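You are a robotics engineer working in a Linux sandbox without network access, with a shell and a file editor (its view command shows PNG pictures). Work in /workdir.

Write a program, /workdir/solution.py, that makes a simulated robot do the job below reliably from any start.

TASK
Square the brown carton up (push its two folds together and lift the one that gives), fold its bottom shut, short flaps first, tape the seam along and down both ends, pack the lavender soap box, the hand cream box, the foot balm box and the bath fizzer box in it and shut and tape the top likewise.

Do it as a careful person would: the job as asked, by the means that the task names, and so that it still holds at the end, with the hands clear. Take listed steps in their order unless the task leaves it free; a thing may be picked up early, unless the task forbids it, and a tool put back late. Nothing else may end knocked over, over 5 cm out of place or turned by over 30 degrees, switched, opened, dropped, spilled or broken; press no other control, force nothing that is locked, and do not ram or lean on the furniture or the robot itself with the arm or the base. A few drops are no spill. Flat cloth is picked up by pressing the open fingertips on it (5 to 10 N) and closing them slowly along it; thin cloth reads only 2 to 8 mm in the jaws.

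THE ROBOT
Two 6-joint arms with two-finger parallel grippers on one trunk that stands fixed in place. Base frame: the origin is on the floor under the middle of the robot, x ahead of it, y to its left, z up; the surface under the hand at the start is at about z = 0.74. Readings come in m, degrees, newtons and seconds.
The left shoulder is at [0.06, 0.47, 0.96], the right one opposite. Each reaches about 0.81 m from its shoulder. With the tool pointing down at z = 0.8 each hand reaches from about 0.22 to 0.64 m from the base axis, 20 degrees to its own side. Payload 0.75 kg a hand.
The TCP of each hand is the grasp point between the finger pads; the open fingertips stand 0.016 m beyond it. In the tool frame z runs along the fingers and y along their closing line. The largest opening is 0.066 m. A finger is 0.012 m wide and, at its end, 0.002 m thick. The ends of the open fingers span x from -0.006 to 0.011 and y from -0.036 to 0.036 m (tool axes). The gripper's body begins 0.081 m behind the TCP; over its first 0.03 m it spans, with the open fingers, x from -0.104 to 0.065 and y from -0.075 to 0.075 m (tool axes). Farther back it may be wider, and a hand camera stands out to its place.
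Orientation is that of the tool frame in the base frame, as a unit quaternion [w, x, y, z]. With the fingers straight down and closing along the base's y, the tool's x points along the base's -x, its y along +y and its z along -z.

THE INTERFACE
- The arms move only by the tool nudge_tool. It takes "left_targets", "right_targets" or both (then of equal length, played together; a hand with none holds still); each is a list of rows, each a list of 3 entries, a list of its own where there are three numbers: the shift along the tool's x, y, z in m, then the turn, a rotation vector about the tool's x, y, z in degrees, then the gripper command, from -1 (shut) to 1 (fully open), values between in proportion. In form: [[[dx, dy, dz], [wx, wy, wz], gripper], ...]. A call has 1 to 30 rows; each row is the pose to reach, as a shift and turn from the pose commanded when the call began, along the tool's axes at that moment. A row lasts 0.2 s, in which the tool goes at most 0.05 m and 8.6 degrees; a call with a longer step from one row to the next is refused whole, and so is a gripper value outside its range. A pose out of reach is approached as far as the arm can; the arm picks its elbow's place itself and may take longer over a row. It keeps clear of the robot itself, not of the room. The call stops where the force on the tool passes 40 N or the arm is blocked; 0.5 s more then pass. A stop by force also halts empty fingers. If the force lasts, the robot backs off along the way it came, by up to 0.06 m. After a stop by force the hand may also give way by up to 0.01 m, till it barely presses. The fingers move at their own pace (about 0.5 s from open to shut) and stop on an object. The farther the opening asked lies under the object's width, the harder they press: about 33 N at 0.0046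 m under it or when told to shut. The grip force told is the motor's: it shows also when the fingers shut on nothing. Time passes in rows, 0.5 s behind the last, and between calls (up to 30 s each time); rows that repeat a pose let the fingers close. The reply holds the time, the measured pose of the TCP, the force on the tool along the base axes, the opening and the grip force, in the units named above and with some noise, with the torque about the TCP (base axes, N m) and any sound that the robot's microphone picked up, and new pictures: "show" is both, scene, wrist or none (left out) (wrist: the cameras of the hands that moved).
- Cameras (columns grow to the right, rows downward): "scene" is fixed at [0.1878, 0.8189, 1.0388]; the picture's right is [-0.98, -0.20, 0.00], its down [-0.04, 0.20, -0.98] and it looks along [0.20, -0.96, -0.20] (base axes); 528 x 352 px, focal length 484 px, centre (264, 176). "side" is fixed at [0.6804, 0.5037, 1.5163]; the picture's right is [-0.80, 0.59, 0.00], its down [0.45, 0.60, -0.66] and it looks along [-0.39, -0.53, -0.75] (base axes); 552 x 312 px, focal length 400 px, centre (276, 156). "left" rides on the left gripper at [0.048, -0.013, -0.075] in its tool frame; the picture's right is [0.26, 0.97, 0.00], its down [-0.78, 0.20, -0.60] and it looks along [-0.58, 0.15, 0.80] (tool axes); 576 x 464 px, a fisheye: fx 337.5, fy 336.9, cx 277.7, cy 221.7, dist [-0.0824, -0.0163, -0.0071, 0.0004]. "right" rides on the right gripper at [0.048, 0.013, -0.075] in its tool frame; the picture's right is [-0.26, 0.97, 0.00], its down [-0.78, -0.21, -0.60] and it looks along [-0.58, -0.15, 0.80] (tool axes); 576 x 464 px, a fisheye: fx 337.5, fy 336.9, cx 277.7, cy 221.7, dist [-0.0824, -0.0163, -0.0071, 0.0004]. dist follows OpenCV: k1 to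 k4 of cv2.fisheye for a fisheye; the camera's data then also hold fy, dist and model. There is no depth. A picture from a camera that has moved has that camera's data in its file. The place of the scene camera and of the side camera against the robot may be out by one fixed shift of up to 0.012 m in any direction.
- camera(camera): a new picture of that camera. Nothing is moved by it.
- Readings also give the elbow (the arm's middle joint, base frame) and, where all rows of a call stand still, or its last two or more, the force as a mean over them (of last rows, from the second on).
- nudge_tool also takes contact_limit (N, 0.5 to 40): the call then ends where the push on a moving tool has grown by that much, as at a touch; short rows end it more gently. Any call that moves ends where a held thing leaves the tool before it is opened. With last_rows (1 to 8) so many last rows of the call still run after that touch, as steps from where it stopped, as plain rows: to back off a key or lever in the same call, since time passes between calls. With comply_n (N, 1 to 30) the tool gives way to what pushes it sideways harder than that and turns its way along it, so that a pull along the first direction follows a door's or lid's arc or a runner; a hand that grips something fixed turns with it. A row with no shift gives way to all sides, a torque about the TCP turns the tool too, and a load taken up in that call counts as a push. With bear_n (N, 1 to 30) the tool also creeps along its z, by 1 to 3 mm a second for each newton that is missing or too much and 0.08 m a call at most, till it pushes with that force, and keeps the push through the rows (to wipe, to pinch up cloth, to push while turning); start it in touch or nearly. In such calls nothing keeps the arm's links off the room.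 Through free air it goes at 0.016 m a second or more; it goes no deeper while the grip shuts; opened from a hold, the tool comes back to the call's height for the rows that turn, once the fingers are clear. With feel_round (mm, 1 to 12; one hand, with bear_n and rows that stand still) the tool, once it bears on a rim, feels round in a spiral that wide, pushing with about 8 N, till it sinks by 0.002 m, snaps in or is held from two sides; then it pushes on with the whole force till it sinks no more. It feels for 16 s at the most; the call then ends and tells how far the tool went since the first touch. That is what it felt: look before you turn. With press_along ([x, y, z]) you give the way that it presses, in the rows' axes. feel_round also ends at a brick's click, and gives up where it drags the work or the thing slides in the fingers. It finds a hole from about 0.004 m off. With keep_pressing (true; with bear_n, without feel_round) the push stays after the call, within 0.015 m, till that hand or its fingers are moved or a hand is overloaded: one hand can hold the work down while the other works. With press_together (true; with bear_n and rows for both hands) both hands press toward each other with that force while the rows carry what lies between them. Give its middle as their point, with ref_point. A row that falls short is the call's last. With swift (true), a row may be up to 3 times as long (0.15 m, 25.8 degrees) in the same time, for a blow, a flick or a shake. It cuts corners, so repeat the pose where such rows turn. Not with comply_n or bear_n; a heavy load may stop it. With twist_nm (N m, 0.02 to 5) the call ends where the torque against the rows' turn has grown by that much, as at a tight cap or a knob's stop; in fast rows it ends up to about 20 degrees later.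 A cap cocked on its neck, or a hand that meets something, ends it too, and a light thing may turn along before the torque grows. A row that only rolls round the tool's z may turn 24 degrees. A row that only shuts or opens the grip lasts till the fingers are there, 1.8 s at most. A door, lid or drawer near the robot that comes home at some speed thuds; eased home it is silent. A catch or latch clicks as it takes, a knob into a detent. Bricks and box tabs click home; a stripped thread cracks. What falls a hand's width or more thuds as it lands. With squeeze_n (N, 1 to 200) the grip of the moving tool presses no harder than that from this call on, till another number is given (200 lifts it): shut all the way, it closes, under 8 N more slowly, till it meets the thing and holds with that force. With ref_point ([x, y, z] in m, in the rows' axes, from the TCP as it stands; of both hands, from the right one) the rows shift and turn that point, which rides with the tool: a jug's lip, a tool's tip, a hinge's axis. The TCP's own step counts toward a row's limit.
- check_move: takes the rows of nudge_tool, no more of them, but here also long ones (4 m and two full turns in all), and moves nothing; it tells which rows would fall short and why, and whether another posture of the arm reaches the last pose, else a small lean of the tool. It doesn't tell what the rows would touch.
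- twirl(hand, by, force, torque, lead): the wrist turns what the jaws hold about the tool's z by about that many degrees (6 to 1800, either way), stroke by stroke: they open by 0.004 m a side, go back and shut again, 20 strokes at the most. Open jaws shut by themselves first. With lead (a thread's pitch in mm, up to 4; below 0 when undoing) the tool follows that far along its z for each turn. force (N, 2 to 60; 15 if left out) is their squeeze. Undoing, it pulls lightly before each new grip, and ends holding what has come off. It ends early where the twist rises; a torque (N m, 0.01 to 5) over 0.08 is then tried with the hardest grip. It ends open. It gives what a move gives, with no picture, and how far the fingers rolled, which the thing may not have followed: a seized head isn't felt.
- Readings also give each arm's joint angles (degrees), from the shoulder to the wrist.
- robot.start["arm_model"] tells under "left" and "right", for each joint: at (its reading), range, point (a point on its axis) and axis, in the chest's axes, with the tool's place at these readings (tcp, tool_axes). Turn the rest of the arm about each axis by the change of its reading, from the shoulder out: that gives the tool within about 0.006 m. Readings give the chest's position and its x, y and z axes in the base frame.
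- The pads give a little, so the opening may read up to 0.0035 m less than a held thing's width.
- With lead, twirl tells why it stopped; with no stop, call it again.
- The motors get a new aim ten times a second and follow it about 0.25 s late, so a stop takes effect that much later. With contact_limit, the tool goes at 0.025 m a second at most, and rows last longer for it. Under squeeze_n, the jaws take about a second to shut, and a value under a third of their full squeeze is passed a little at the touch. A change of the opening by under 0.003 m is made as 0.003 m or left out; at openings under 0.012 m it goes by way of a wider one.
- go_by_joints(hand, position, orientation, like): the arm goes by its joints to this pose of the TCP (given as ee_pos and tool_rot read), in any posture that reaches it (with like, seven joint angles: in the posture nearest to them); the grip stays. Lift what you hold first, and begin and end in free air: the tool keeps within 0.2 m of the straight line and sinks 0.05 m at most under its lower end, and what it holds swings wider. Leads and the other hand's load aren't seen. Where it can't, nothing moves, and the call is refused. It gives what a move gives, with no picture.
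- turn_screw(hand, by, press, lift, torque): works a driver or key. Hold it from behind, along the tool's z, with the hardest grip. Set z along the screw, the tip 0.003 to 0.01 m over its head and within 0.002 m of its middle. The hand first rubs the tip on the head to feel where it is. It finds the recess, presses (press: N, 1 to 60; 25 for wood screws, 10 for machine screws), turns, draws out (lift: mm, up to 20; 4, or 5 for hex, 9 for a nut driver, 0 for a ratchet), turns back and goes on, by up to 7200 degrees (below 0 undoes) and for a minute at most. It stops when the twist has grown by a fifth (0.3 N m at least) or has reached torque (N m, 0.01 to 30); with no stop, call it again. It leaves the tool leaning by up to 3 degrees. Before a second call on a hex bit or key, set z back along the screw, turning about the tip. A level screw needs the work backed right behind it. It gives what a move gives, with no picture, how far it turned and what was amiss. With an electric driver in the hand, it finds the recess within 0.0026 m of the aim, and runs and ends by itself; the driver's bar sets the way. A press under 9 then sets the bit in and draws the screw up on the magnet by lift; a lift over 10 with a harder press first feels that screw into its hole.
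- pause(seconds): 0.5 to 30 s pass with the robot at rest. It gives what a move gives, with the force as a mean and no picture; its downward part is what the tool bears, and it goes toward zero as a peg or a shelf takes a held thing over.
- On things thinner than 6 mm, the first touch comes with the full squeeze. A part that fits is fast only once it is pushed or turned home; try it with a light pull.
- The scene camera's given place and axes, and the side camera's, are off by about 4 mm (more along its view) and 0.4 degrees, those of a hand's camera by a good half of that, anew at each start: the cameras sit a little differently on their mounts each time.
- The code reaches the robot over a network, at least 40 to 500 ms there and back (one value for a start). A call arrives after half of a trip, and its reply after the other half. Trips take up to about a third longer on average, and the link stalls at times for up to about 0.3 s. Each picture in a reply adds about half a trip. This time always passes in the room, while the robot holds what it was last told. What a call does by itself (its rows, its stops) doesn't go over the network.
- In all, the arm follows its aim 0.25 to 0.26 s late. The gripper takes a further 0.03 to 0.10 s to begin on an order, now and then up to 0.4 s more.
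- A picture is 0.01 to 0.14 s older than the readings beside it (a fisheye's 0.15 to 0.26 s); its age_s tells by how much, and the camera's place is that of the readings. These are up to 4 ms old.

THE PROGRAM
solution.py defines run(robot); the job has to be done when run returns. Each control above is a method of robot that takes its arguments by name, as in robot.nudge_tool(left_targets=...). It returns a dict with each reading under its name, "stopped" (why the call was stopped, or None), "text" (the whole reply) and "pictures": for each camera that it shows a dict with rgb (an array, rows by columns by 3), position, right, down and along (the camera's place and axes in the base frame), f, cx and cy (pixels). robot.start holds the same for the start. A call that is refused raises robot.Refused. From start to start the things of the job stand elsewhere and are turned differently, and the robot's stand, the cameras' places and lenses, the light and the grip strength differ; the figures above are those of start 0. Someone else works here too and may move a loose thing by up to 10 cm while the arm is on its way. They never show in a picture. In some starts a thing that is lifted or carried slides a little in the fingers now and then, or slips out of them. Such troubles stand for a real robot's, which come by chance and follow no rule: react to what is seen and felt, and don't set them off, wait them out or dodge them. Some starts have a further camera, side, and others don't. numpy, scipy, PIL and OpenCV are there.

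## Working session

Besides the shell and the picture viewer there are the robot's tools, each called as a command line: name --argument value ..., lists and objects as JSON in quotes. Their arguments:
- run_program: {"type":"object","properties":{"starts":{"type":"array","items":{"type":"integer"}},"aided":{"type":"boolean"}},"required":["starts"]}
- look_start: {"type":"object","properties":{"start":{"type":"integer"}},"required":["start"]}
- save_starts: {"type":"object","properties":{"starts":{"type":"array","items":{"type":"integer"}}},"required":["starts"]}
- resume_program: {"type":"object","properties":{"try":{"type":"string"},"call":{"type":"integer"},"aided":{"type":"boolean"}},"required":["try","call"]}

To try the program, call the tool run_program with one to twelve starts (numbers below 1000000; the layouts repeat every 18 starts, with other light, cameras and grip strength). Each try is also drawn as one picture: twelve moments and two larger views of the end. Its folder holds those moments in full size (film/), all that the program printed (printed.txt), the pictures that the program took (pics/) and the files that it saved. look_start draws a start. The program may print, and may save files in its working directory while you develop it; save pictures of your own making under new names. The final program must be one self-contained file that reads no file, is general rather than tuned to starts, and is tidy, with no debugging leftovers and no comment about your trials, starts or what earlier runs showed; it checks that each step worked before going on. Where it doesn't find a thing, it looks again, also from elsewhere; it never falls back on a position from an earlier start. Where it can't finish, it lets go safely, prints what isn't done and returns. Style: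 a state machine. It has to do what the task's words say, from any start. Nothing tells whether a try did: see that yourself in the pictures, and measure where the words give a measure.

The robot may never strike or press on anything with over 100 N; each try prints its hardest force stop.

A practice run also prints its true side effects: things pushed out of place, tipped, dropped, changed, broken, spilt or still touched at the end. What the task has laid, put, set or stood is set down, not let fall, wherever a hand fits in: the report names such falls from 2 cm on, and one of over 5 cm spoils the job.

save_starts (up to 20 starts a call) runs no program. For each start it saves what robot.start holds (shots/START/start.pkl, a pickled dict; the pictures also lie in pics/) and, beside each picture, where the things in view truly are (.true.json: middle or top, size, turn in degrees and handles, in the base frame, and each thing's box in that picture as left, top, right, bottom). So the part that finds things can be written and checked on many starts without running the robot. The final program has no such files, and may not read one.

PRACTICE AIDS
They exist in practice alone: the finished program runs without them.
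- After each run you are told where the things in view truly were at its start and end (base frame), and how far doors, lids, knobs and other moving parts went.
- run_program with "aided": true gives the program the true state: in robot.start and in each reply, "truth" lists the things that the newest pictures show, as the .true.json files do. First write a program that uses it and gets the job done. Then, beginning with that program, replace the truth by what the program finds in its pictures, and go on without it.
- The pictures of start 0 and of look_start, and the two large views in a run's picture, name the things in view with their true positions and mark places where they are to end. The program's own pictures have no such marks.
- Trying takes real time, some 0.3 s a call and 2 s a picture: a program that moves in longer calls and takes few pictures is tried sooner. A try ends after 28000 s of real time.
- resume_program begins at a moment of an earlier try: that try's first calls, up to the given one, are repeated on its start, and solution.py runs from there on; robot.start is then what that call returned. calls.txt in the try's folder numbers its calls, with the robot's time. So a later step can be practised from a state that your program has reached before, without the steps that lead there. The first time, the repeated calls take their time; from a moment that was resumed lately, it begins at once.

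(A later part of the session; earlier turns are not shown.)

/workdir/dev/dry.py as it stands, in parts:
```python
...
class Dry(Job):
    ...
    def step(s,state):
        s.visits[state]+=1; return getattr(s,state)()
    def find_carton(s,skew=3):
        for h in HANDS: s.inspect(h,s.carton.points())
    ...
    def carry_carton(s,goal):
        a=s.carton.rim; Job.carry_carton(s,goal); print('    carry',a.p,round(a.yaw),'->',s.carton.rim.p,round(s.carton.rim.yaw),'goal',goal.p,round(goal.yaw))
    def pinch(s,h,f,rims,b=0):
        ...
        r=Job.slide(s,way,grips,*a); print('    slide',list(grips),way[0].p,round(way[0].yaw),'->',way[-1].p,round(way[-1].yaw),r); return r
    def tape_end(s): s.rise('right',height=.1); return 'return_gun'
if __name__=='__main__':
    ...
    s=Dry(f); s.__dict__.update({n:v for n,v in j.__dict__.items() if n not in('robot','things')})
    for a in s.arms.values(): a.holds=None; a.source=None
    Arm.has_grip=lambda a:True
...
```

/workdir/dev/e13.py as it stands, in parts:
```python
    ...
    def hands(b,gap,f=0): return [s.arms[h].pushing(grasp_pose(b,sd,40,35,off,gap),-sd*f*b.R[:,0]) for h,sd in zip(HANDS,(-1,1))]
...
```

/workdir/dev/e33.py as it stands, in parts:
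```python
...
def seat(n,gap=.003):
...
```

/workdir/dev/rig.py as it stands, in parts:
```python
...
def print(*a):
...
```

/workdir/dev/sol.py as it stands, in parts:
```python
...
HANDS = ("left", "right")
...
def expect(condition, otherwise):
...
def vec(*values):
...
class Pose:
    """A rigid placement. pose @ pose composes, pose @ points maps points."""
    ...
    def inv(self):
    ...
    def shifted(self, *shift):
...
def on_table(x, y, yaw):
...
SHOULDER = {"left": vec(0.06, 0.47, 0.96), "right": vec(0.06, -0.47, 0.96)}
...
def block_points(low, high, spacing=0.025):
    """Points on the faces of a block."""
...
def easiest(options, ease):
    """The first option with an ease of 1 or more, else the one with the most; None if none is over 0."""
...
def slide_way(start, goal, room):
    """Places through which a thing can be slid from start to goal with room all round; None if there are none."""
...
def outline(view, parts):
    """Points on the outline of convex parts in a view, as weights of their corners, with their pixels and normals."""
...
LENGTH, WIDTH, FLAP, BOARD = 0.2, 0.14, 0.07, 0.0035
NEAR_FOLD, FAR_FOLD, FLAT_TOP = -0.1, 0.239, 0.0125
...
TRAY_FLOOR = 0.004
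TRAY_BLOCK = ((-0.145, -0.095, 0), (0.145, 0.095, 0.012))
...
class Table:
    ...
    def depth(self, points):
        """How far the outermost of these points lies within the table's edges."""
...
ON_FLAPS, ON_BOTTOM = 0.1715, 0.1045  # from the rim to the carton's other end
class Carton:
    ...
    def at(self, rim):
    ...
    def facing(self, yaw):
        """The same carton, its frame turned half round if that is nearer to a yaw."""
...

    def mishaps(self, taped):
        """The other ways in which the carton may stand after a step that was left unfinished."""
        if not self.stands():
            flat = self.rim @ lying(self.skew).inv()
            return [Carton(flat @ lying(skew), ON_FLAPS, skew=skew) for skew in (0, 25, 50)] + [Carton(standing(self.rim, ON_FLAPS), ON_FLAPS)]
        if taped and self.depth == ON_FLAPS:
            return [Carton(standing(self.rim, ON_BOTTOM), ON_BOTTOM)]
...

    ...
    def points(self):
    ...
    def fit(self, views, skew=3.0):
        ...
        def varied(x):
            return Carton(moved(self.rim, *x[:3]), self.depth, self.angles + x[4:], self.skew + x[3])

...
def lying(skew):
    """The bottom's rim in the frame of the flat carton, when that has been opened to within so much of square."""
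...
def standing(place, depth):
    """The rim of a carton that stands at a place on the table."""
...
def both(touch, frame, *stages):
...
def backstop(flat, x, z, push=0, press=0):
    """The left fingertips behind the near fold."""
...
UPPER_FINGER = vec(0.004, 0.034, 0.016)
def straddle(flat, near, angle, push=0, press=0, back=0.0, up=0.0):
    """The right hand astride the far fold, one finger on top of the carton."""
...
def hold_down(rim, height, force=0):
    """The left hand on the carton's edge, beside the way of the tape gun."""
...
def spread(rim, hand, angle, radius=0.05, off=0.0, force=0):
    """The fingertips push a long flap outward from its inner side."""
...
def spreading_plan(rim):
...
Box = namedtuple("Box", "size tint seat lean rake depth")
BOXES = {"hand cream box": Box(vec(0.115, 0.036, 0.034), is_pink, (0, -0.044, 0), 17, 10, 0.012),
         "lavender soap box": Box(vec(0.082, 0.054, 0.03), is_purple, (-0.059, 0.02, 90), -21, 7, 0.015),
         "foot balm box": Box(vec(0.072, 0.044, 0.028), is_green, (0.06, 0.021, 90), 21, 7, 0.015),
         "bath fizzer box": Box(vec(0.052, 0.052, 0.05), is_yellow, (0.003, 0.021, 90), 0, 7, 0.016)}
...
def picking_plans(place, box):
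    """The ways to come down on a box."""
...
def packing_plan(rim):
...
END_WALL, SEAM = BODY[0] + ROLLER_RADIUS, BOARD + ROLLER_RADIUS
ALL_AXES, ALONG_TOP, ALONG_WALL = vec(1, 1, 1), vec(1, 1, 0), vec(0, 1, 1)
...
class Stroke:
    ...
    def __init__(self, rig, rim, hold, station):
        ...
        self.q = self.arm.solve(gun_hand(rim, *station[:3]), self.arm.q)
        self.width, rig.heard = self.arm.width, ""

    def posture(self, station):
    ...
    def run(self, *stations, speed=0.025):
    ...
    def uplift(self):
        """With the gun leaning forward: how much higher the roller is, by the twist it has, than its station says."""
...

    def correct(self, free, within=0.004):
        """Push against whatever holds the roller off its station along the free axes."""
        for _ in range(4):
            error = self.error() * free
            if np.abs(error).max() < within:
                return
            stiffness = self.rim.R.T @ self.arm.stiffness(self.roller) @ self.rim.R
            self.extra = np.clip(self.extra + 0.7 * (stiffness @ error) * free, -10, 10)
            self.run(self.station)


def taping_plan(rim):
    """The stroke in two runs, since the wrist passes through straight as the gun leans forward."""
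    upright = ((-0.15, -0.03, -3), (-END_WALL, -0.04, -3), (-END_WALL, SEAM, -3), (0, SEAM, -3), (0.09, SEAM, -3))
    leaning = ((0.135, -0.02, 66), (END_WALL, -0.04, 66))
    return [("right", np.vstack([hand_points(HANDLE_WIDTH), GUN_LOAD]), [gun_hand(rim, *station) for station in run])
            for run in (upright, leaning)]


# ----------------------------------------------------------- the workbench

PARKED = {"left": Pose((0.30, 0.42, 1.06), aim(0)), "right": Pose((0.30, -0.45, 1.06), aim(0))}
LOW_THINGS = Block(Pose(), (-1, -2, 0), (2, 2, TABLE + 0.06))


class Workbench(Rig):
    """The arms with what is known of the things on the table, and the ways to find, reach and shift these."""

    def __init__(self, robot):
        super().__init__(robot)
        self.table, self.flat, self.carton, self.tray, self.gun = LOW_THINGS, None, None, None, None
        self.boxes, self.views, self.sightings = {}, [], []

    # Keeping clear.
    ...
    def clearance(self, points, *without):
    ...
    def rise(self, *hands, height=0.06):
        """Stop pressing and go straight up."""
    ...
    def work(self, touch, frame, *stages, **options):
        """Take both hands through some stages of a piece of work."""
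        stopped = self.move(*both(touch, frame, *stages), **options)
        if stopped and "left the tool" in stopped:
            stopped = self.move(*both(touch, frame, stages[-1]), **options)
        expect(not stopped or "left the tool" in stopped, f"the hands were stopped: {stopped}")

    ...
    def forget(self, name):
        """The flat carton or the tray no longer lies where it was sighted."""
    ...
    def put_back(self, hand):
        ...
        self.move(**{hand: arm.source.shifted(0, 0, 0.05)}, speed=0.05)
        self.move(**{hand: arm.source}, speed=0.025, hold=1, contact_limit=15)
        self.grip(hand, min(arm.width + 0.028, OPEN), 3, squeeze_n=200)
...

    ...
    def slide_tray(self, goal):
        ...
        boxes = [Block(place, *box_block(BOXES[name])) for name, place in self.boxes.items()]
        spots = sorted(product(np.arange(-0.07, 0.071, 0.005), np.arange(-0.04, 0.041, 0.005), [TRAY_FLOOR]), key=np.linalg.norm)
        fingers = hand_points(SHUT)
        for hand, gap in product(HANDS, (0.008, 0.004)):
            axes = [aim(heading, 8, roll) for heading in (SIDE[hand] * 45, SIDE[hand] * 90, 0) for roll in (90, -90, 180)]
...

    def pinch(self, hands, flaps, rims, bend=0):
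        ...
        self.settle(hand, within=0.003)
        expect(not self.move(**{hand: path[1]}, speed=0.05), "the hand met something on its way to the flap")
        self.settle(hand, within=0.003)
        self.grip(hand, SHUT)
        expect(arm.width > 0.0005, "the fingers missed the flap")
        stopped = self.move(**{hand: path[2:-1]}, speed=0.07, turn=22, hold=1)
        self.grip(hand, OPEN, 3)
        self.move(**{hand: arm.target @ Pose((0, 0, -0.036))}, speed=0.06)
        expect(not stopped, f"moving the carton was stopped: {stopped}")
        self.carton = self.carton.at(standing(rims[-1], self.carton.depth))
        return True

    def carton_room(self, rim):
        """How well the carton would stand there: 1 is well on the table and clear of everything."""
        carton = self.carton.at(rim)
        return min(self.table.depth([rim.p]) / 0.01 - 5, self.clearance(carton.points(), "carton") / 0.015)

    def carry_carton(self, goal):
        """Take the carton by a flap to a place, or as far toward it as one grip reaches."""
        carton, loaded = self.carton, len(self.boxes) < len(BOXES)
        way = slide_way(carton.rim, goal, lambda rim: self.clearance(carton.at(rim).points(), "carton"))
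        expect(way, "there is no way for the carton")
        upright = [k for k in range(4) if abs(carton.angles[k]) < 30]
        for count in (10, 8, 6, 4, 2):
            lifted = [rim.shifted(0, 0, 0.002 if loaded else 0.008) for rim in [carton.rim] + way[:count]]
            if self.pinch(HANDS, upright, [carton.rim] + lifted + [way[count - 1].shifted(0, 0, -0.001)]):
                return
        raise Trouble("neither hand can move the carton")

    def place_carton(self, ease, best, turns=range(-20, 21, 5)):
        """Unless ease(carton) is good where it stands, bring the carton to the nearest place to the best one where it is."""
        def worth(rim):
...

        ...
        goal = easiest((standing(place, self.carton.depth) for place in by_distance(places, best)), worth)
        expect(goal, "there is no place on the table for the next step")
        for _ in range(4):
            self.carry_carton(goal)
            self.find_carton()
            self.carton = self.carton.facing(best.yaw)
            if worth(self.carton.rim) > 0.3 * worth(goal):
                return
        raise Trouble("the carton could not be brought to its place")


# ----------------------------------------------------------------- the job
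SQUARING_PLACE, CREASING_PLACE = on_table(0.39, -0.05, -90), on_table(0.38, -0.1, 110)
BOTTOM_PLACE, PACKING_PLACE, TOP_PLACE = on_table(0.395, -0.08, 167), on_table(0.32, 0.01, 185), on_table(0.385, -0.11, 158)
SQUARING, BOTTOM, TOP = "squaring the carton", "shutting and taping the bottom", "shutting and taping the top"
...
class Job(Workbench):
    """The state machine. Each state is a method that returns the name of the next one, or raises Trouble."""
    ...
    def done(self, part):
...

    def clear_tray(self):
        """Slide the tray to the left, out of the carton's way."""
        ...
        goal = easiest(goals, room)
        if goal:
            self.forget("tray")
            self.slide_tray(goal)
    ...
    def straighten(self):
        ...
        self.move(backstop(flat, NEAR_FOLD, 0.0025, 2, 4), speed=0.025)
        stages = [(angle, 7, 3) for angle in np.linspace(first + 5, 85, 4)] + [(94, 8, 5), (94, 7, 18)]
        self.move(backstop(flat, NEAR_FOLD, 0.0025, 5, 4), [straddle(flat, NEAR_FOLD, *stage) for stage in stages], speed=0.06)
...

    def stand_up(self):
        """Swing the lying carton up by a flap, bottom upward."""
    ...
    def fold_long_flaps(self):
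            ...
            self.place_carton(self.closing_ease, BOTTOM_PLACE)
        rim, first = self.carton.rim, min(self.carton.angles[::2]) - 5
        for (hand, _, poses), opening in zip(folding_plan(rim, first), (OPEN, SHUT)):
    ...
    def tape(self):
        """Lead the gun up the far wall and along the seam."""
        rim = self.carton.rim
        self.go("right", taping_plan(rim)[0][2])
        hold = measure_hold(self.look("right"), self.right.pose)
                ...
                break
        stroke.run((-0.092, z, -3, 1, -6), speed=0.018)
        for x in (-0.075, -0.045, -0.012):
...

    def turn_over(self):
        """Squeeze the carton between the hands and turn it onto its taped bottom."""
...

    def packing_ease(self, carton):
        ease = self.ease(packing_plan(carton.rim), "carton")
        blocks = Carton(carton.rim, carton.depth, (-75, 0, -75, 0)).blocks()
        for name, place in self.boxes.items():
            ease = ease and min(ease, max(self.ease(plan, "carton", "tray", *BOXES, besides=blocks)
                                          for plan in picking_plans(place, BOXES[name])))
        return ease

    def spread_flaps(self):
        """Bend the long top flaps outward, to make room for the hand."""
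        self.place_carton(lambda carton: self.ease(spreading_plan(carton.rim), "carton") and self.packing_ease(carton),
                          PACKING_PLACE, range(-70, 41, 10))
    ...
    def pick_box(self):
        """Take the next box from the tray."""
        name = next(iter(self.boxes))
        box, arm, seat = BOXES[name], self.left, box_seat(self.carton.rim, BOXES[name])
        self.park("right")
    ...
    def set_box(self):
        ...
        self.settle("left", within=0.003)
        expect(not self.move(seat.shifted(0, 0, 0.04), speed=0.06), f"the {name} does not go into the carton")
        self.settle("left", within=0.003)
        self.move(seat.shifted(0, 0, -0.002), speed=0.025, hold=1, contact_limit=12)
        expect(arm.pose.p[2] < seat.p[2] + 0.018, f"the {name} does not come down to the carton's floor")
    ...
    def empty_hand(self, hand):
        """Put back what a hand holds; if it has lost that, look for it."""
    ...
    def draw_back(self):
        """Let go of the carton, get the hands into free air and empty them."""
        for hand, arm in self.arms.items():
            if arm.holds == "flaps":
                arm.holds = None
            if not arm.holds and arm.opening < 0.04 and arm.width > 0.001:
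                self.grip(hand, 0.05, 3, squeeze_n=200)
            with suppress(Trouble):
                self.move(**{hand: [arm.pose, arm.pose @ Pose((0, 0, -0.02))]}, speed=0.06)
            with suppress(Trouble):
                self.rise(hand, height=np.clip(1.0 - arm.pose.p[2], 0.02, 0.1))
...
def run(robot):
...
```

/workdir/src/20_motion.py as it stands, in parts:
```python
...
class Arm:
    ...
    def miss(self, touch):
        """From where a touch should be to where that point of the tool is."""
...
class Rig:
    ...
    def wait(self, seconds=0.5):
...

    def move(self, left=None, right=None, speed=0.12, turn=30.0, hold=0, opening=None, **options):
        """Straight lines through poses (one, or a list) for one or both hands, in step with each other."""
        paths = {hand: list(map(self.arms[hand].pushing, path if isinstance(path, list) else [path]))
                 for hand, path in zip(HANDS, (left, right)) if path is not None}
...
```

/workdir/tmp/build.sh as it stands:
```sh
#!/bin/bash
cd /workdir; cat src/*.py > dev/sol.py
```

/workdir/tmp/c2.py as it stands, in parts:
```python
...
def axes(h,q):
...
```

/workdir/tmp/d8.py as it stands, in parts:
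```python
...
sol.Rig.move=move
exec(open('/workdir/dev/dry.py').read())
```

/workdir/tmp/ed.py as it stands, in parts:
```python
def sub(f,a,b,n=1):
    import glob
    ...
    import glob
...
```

```bash
cd /workdir/tmp; cat > e2.py <<'E'
from ed import *
# move raises on stops
sub('20_','''    def move(self, left=None, right=None, speed=0.12, turn=30.0, hold=0, opening=None, **options):
        """Straight lines through poses (one, or a list) for one or both hands, in step with each other."""
''','''    def move(self, *paths, **options):
        """Like lead, where nothing should stop the hands."""
        stopped = self.lead(*paths, **options)
        expect(not stopped, f"the hands were stopped: {stopped}")

    def lead(self, left=None, right=None, speed=0.12, turn=30.0, hold=0, opening=None, **options):
        """Straight lines through poses (one, or a list) for one or both hands, in step. Returns why they stopped, or None."""
''')
sub('70_','''        stopped = self.move(*both(touch, frame, *stages), **options)
        if stopped and "left the tool" in stopped:
            stopped = self.move(*both(touch, frame, stages[-1]), **options)''','''        stopped = self.lead(*both(touch, frame, *stages), **options)
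        if stopped and "left the tool" in stopped:
            stopped = self.lead(*both(touch, frame, stages[-1]), **options)''')
sub('70_',"self.move(**{hand: arm.source}, speed=0.025, hold=1, contact_limit=15)","self.lead(**{hand: arm.source}, speed=0.025, hold=1, contact_limit=15)")
sub('70_','''        expect(not self.move(**{hand: path[1]}, speed=0.05), "the hand met something on its way to the flap")
''','''        self.move(**{hand: path[1]}, speed=0.05)
''')
sub('70_','''        stopped = self.move(**{hand: path[2:-1]}, speed=0.07, turn=22, hold=1)
''','''        self.move(**{hand: path[2:-1]}, speed=0.07, turn=22, hold=1)
''')
sub('70_','''        expect(not stopped, f"moving the carton was stopped: {stopped}")
''','')
sub('80_','''        expect(not self.move(seat.shifted(0, 0, 0.04), speed=0.06), f"the {name} does not go into the carton")
''','''        self.move(seat.shifted(0, 0, 0.04), speed=0.06)
''')
sub('80_',"self.move(seat.shifted(0, 0, -0.002), speed=0.025, hold=1, contact_limit=12)","self.lead(seat.shifted(0, 0, -0.002), speed=0.025, hold=1, contact_limit=12)")
# stroke
between('65_','''    def correct(self, free, within=0.004):''','def taping_plan','''    def correct(self, free, within=0.004):
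        """Push against whatever holds the roller off its station along the free axes."""
        self.extra *= free
        for _ in range(4):
            error = self.error() * free
            if np.abs(error).max() < within:
                return
            stiffness = self.rim.R.T @ self.arm.stiffness(self.roller) @ self.rim.R
            self.extra = np.clip(self.extra + 0.7 * (stiffness @ error) * free, -10, 10)
            self.run(self.station)

    def roll(self, *xs):
        """Along the top, bearing on it at the height where it is felt to be."""
        for x in xs:
            self.run((x, np.clip(self.station[1] - self.error()[2], SEAM - 0.008, SEAM + 0.003), -3, 1, -9))
            self.correct(ALONG_TOP)

    def listen(self, part, rips):
        """Tape that is being laid rips off the roll. Note a part of the way on which it didn't, or on which it snapped."""
        if self.rig.heard.count("rip") < rips or "snap" in self.rig.heard:
            self.bare.append(part)
        self.rig.heard = ""

    def leave(self):
        """Take the roller off the wall that it is on, and up."""
        x, z, lean = self.station[:3]
        x = np.copysign(0.135, x) if z < 0 else x
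        self.extra[:] = 0
        self.run((x, z + 0.006, lean, 0, 0))
        self.run((x, 0.04, max(lean, 40) if x > 0.1 else lean, 0, 0), speed=0.06)


''')
sub('65_',"        self.width, rig.heard = self.arm.width, \"\"\n","        self.width, self.bare, rig.heard = self.arm.width, [], \"\"\n")
sub('65_',"leaning = ((0.135, -0.02, 66), (END_WALL, -0.04, 66))","leaning = ((0.135, -0.02, 66), (END_WALL, -0.04, 66), (END_WALL, -0.065, 58))")
between('80_','''        stroke.run((-0.092, z, -3, 1, -6), speed=0.018)''','''    def turn_over(self):''','''        stroke.listen("the far end", 2)
        stroke.run((-0.092, z, -3, 1, -6), speed=0.018)
        stroke.roll(-0.075, -0.045, -0.012)
        self.rise("left", height=0.075)
        self.move([hold_down(rim, 0.06), hold_down(rim, 0, 3), hold_down(rim, 0, 16)], speed=0.06, hold=1)
        stroke.roll(0.03, 0.07, 0.096)
        stroke.listen("the seam", 5)
        return "tape_end"

    def tape_end(self):
        """Lead the gun down the near wall and tip it back, which cuts the tape."""
        stroke = self.stroke
        stroke.run((0.102, stroke.station[1], -3, 1, -7), (0.102, SEAM, 30, 0, -3), (0.102, SEAM, 60, 0, -2))
        stroke.correct(ALONG_TOP)
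        stroke.run((0.122, SEAM - 0.004, 63, 0, -1), (0.131, -0.006, 66, 0, 0), speed=0.018)
        stroke.run((0.124 + 0.4 * stroke.uplift(), -0.014 - stroke.uplift(), 66, 0, 0), speed=0.018)
        stroke.correct(ALL_AXES)
        self.heard = self.heard.replace("rip", "")
        for z, lean in ((-0.016, 66), (-0.03, 63), (-0.046, 58)):
            stroke.run((END_WALL, min(z - stroke.uplift(), stroke.station[1]), lean, -5, 0), speed=0.015)
            stroke.correct(ALONG_WALL, 0.006)
        stroke.listen("the near end", 1)
        for lean in range(48, 10, -10):
            stroke.run((END_WALL, -0.046 - stroke.uplift() / 2, lean, -4, 0))
            stroke.correct(ALONG_WALL, 0.01)
            if "snap" in self.heard:
                break
        expect(not stroke.bare, "there is no tape on " + " and ".join(stroke.bare))
        self.done(BOTTOM if self.carton.depth == ON_FLAPS else TOP)
        return "return_gun"

    def return_gun(self):
        """Put the tape gun away and let go of the carton."""
        self.end_stroke()
        self.empty_hand("right")
        self.rise("left")
        self.left.holds = None
        return "turn_over" if self.carton.depth == ON_FLAPS else "clear_carton"

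    def end_stroke(self):
        stroke, self.stroke = self.stroke, None
        if stroke:
            stroke.leave()

''')
sub('80_','''        """Let go of the carton, get the hands into free air and empty them."""
        for hand, arm in self.arms.items():
''','''        """Let go of the carton, get the hands into free air and empty them."""
        with suppress(Trouble):
            self.end_stroke()
        for hand, arm in self.arms.items():
''')
sub('80_','''            with suppress(Trouble):
                self.move(**{hand: [arm.pose, arm.pose @ Pose((0, 0, -0.02))]}, speed=0.06)
''','''            with suppress(Trouble):
                self.move(**{hand: [arm.pose, arm.pose @ Pose((0, 0, 0 if arm.holds else -0.02))]}, speed=0.06)
''')
# straighten
between('80_','''        stages = [(angle, 7, 3) for angle''','''    def stand_up(self):''','''        stages = [(angle, 7, 3) for angle in np.linspace(first + 5, 85, 4)] + [(94, 8, 5)]
        self.move(backstop(flat, NEAR_FOLD, 0.0025, 5, 4), [straddle(flat, NEAR_FOLD, *stage) for stage in stages], speed=0.06)
        flat = flat.shifted(0, 0, self.right.miss(straddle(flat, NEAR_FOLD, 94))[2])
        self.move(right=straddle(flat, NEAR_FOLD, 94, 7, 18), speed=0.03)
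        self.move([backstop(flat, x, z) for x, z in ((-0.12, 0.02), (-0.16, 0.09), (-0.2, 0.16))], speed=0.12)
        angle = 94
        for stages in (((100, 5, 18), (112, 3, 16)),) + (((124, 1, 12), (136, 1, 12)),) * 3:
            flat = flat.shifted(self.right.miss(straddle(flat, NEAR_FOLD, angle)) * (1, 1, 0))
            self.move(right=[straddle(flat, NEAR_FOLD, max(a, angle), *forces) for a, *forces in stages], speed=0.05)
            height = (flat.inv() @ (self.right.pose @ UPPER_FINGER))[2] - 2 * BOARD
            angle = max(180 - np.degrees(np.arcsin(min(1, height / WIDTH))), 104)
            if angle > 132:
                break
        self.wait(4)
        flat = flat.shifted(self.right.miss(straddle(flat, NEAR_FOLD, angle)) * (1, 1, 0))
        self.move(right=[straddle(flat, NEAR_FOLD, a, 0, 2) for a in (125, 112, 100, 88)] + [straddle(flat, NEAR_FOLD, 86, up=0.06)], speed=0.05)
        self.carton = Carton(on_table(*flat.p[:2], flat.yaw) @ lying(0), ON_FLAPS)
        self.find_carton(10, [self.carton.skewed(skew) for skew in (25, 50)])
        expect(abs(self.carton.skew) < 9, "the carton is not square yet")
        return "stand_up"

''')
sub('60_','''            flat = self.rim @ lying(self.skew).inv()
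            return [Carton(flat @ lying(skew), ON_FLAPS, skew=skew) for skew in (0, 25, 50)] + [Carton(standing(self.rim, ON_FLAPS), ON_FLAPS)]
''','''            return [self.skewed(skew) for skew in (0, 25, 50)] + [Carton(standing(self.rim, ON_FLAPS), ON_FLAPS)]
''')
sub('60_','''    def mishaps(self, taped):''','''    def skewed(self, skew):
        """The lying carton with its walls at another angle."""
        return Carton(self.rim @ lying(self.skew).inv() @ lying(skew), self.depth, skew=skew)

    def mishaps(self, taped):''')
sub('60_',"self.depth, self.angles + x[4:], self.skew + x[3])","self.depth, np.minimum(self.angles + x[4:], (91, 170) * 2), self.skew + x[3])")
sub('80_',"rim, first = self.carton.rim, min(self.carton.angles[::2]) - 5","rim, first = self.carton.rim, min(*self.carton.angles[::2], 85) - 5")
# boxes
between('62_','BOXES = {','         "foot balm box"','''BOXES = {"lavender soap box": Box(vec(0.082, 0.054, 0.03), is_purple, (-0.059, 0.022, 90), -21, 7, 0.015),
         "hand cream box": Box(vec(0.115, 0.036, 0.034), is_pink, (0, -0.045, 0), 17, 10, 0.012),
''')
sub('80_',"        name = next(iter(self.boxes))\n","        name = next(name for name in BOXES if name in self.boxes)\n")
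# placing
between('70_','''    def carton_room(self, rim):''','''    def place_carton(''','''    def carton_room(self, rim):
        """How well the carton would stand there: 1 is well on the table and clear of everything."""
        carton = self.carton.at(rim)
        return min((self.table.depth([rim.p]) - 0.04) / 0.015, self.clearance(carton.points(), "carton") / 0.015)

    def carry_carton(self, goal):
        """Take the carton by a flap to a place, or as far toward it as one grip reaches. Returns False if no hand can."""
        carton, loaded = self.carton, len(self.boxes) < len(BOXES)
        way = slide_way(carton.rim, goal, lambda rim: self.clearance(carton.at(rim).points(), "carton"))
        upright = [k for k in range(4) if abs(carton.angles[k]) < 30]
        for count in (10, 8, 6, 4, 2) if way else ():
            lifted = [rim.shifted(0, 0, 0.002 if loaded else 0.008) for rim in [carton.rim] + way[:count]]
            if self.pinch(HANDS, upright, [carton.rim] + lifted + [way[count - 1].shifted(0, 0, -0.001)]):
                return True
        return False

''')
between('70_','''        expect(goal, "there is no place on the table''',None,'''        expect(goal, "there is no place on the table for the next step")
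        for _ in range(4):
            if worth(self.carton.rim) > 0.8 * worth(goal) or not self.carry_carton(goal):
                break
            self.find_carton()
            self.carton = self.carton.facing(best.yaw)
            if worth(self.carton.rim) > 0.3 * worth(goal):
                break
        expect(worth(self.carton.rim) > 0, "the carton could not be brought to its place")
''')
sub('70_','''        spots = sorted(product(np.arange(-0.07, 0.071, 0.005), np.arange(-0.04, 0.041, 0.005), [TRAY_FLOOR]), key=np.linalg.norm)
''','''        spots = sorted(product(np.arange(-0.07, 0.071, 0.005), np.arange(-0.04, 0.041, 0.005), [TRAY_FLOOR]), key=np.linalg.norm)
        spots = [spot for spot in spots if self.table.depth([self.tray @ spot, goal @ spot]) > 0.025]
''')
between('80_','''    def clear_tray(self):''','''        if goal:
            self.forget("tray")''','''    def packing_place(self):
        """The best place to pack in: well on the table, and as far from the left shoulder as that hand reaches down into it."""
        x = max(0.32, self.table.outline[:, 0, 0].min() + 0.055)
        return on_table(x, SHOULDER["left"][1] - np.sqrt(0.54 ** 2 - (x - SHOULDER["left"][0]) ** 2), 188)

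    def picking_ease(self, boxes, rim):
        """How well boxes at these places can be picked up beside the carton with its long flaps spread."""
        blocks, ease = Carton(rim, ON_BOTTOM, (-75, 0, -75, 0)).blocks(), 1
        for name, place in boxes.items():
            ease = ease and min(ease, max(self.ease(plan, "carton", "tray", *BOXES, besides=blocks)
                                          for plan in picking_plans(place, BOXES[name])))
        return ease

    def clear_tray(self):
        """Slide the tray to the left, out of the carton's way."""
        def room(tray):
            boxes = {name: tray @ self.tray.inv() @ place for name, place in self.boxes.items()}
            value = min(self.clearance(tray @ block_points(*TRAY_BLOCK), "tray", *BOXES) / 0.02, (self.table.depth([tray.p]) - 0.055) / 0.03,
                        (self.table.depth([place.p for place in boxes.values()]) + 0.015) / 0.02)
            return value > 0 and min(value, self.picking_ease(boxes, standing(self.packing_place(), ON_BOTTOM)))

        x, y = self.tray.p[:2]
        goals = [on_table(a, b, self.tray.yaw) for b in np.arange(0.34, y + 0.04, -0.015)
                 for a in sorted(np.arange(0.34, 0.52, 0.02), key=lambda a: abs(a - np.clip(x, 0.38, 0.44)))]
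        goal = easiest(goals, room)
''')
between('80_','''    def packing_ease(self, carton):''','''        rim = self.carton.rim
        for hand, _, poses in spreading_plan(rim):''','''    def packing_ease(self, carton):
        rim = carton.rim
        swept = np.vstack([Carton(rim, ON_BOTTOM, (angle, 0) * 2).points() for angle in (-90, -120, -150)])
        ease = max(0, self.clearance(swept, "carton") / 0.015)
        ease = ease and min(ease, self.ease(packing_plan(rim) + spreading_plan(rim), "carton"))
        return ease and min(ease, self.picking_ease(self.boxes, rim))

    def spread_flaps(self):
        """Bend the long top flaps outward, to make room for the hand."""
        self.place_carton(self.packing_ease, self.packing_place(), range(-70, 41, 10))
''')
sub('80_',"BOTTOM_PLACE, PACKING_PLACE, TOP_PLACE = on_table(0.395, -0.08, 167), on_table(0.32, 0.01, 185), on_table(0.385, -0.11, 158)","BOTTOM_PLACE, TOP_PLACE = on_table(0.395, -0.08, 167), on_table(0.385, -0.11, 158)")
sub('/workdir/dev/dry.py',"def find_carton(s,skew=3):","def find_carton(s,*a,**k):")
sub('/workdir/dev/dry.py',"a=s.carton.rim; Job.carry_carton(s,goal); print('    carry',a.p,round(a.yaw),'->',s.carton.rim.p,round(s.carton.rim.yaw),'goal',goal.p,round(goal.yaw))","a=s.carton.rim; r=Job.carry_carton(s,goal); print('    carry',a.p,round(a.yaw),'->',s.carton.rim.p,round(s.carton.rim.yaw),'goal',goal.p,round(goal.yaw)); return r")
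sub('/workdir/dev/dry.py',"a.holds=None; a.source=None","a.holds=None; a.source=None; a.unsure=False")
sub('/workdir/dev/dry.py',"s.rise('right',height=.1); return","s.stroke=None; s.rise('right',height=.1); return")
E
python3 e2.py; cd ..; bash tmp/build.sh; (python3 dev/dry.py 053 2 0 5 > /tmp/a.txt 2>&1 & python3 dev/dry.py 053 8 1 6 > /tmp/b.txt 2>&1; wait); cat /tmp/a.txt /tmp/b.txt | grep -v "cpu [0-9] robot" | cut -c1-150
```

```text
=== layout 2
  gun [ 0.378 -0.597  0.74 ] 15 table [ 0.175 -0.855] [0.875 0.345]
    slide ['left'] [0.384 0.157 0.74 ] 67 -> [0.38  0.265 0.74 ] 67 True
    slide ['left', 'right'] [ 0.294 -0.219  0.74 ] -80 -> [ 0.39 -0.08  0.74] -110 False
    slide ['right'] [ 0.294 -0.219  0.74 ] -80 -> [ 0.353 -0.08   0.74 ] -80 True
    pinched to [ 0.38  -0.1    0.909] -70
    pinched to [ 0.395 -0.08   0.91 ] 167
    carry [ 0.38  -0.1    0.911] 110 -> [ 0.395 -0.08   0.911] 167 goal [ 0.395 -0.08   0.911] 167
    pinched to [ 0.29  -0.003  0.844] 178
    carry [ 0.395 -0.08   0.845] 167 -> [ 0.29  -0.003  0.845] 178 goal [ 0.29  -0.003  0.845] 178
  spread_flaps cpu 15 robot 67 
    pinched to [ 0.375 -0.11   0.844] 158
    carry [ 0.29  -0.003  0.845] 178 -> [ 0.375 -0.11   0.845] 158 goal [ 0.375 -0.11   0.845] 158
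    slide ['left'] [0.38  0.262 0.74 ] 67 -> [0.384 0.147 0.74 ] 67 True
=== layout 0
  gun [ 0.419 -0.544  0.74 ] -12 table [ 0.175 -0.8  ] [0.865 0.39 ]
    slide ['left'] [0.376 0.183 0.74 ] 147 -> [0.38  0.295 0.74 ] 147 True
    slide ['left', 'right'] [ 0.372 -0.093  0.74 ] -2 -> [ 0.375 -0.08   0.74 ] -90 True
    pinched to [ 0.38  -0.1    0.909] -70
    pinched to [ 0.395 -0.08   0.91 ] 167
    carry [ 0.38  -0.1    0.911] 110 -> [ 0.395 -0.08   0.911] 167 goal [ 0.395 -0.08   0.911] 167
    pinched to [ 0.32  -0.003  0.844] -172
    carry [ 0.395 -0.08   0.845] 167 -> [ 0.32  -0.003  0.845] -172 goal [ 0.32  -0.003  0.845] -172
    pinched to [ 0.385 -0.11   0.844] 158
    carry [ 0.32  -0.003  0.845] -172 -> [ 0.385 -0.11   0.845] 158 goal [ 0.385 -0.11   0.845] 158
    slide ['left'] [0.38  0.294 0.74 ] 147 -> [0.376 0.182 0.74 ] 147 True
=== layout 5
  gun [ 0.492 -0.552  0.74 ] 20 table [ 0.225 -0.805] [0.895 0.39 ]
    slide ['left'] [0.436 0.125 0.74 ] 37 -> [0.44  0.295 0.74 ] 37 True
    slide ['left', 'right'] [ 0.451 -0.248  0.74 ] -114 -> [ 0.405 -0.05   0.74 ] -110 False
    slide ['right'] [ 0.451 -0.248  0.74 ] -114 -> [ 0.41  -0.053  0.74 ] -114 True
    pinched to [ 0.38  -0.1    0.909] -70
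    pinched to [ 0.395 -0.08   0.91 ] 167
    carry [ 0.38  -0.1    0.911] 110 -> [ 0.395 -0.08   0.911] 167 goal [ 0.395 -0.08   0.911] 167
    pinched to [ 0.32  -0.003  0.844] -172
    carry [ 0.395 -0.08   0.845] 167 -> [ 0.32  -0.003  0.845] -172 goal [ 0.32  -0.003  0.845] -172
    pinched to [ 0.385 -0.11   0.844] 158
    carry [ 0.32  -0.003  0.845] -172 -> [ 0.385 -0.11   0.845] 158 goal [ 0.385 -0.11   0.845] 158
    slide ['right'] [ 0.385 -0.11   0.845] 158 -> [ 0.385 -0.19   0.845] 158 True
    slide ['left'] [0.439 0.254 0.74 ] 37 -> [0.434 0.086 0.74 ] 37 True
=== layout 8
  gun [ 0.554 -0.582  0.74 ] 13 table [ 0.33  -0.845] [0.895 0.35 ]
    slide ['left'] [0.529 0.173 0.74 ] 156 -> [0.5  0.28 0.74] 156 True
    slide ['left', 'right'] [ 0.507 -0.225  0.74 ] -71 -> [ 0.42 -0.05  0.74] -90 False
    slide ['right'] [ 0.507 -0.225  0.74 ] -71 -> [ 0.416 -0.082  0.74 ] -71 True
    slide ['left', 'right'] [ 0.416 -0.082  0.74 ] -71 -> [ 0.42 -0.05  0.74] -90 True
    pinched to [ 0.38  -0.1    0.909] -70
    pinched to [ 0.39 -0.1   0.91] 110
    carry [ 0.38  -0.1    0.911] 110 -> [ 0.39  -0.1    0.911] 110 goal [ 0.39  -0.1    0.911] 110
    pinched to [ 0.395 -0.08   0.91 ] 167
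    carry [ 0.39  -0.1    0.911] 110 -> [ 0.395 -0.08   0.911] 167 goal [ 0.395 -0.08   0.911] 167
    pinched to [0.385 0.051 0.844] -162
    carry [ 0.395 -0.08   0.845] 167 -> [0.385 0.051 0.845] -162 goal [0.385 0.051 0.845] -162
  spread_flaps cpu 28 robot 55 
    pinched to [ 0.395 -0.11   0.844] 158
    carry [0.385 0.051 0.845] -162 -> [ 0.395 -0.11   0.845] 158 goal [ 0.395 -0.11   0.845] 158
    slide ['left'] [0.5   0.279 0.74 ] 156 -> [0.532 0.164 0.74 ] 156 True
=== layout 1
  gun [ 0.468 -0.438  0.74 ] 0 table [ 0.23  -0.705] [0.895 0.485]
    slide ['left'] [0.422 0.29  0.74 ] 118 -> [0.42 0.34 0.74] 118 True
    pinched to [ 0.38  -0.1    0.909] -70
    pinched to [ 0.385 -0.08   0.91 ] 167
    carry [ 0.38  -0.1    0.911] 110 -> [ 0.385 -0.08   0.911] 167 goal [ 0.385 -0.08   0.911] 167
    pinched to [ 0.32  -0.003  0.844] -172
    carry [ 0.385 -0.08   0.845] 167 -> [ 0.32  -0.003  0.845] -172 goal [ 0.32  -0.003  0.845] -172
    pinched to [ 0.385 -0.11   0.844] 158
    carry [ 0.32  -0.003  0.845] -172 -> [ 0.385 -0.11   0.845] 158 goal [ 0.385 -0.11   0.845] 158
    slide ['left'] [0.42  0.331 0.74 ] 118 -> [0.422 0.29  0.74 ] 118 True
=== layout 6
  gun [ 0.524 -0.469  0.74 ] -4 table [ 0.175 -0.745] [0.885 0.46 ]
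    slide ['left'] [0.398 0.262 0.74 ] 173 -> [0.4  0.34 0.74] 173 True
    slide ['left', 'right'] [ 0.357 -0.142  0.74 ] -119 -> [ 0.36 -0.05  0.74] -90 True
    pinched to [ 0.38  -0.1    0.909] -70
    pinched to [ 0.315 -0.055  0.91 ] 177
    carry [ 0.38  -0.1    0.911] 110 -> [ 0.315 -0.055  0.911] 177 goal [ 0.315 -0.055  0.911] 177
  fold_long_flaps cpu 39 robot 62 0.7646726401418704
    pinched to [0.31  0.009 0.844] -172
    carry [ 0.315 -0.055  0.845] 177 -> [0.31  0.009 0.845] -172 goal [0.31  0.009 0.845] -172
    pinched to [ 0.335 -0.123  0.844] 148
    carry [0.31  0.009 0.845] -172 -> [ 0.335 -0.123  0.845] 148 goal [ 0.335 -0.123  0.845] 148
  fold_short_flaps cpu 17 robot 59 
    slide ['left'] [0.4   0.329 0.74 ] 173 -> [0.397 0.252 0.74 ] 173 True
```

```bash
cd /workdir; cat solution.py
```

```text
import sys
sys.dont_write_bytecode=True
sys.path.insert(0,'/workdir/dev')
from g1 import run
```

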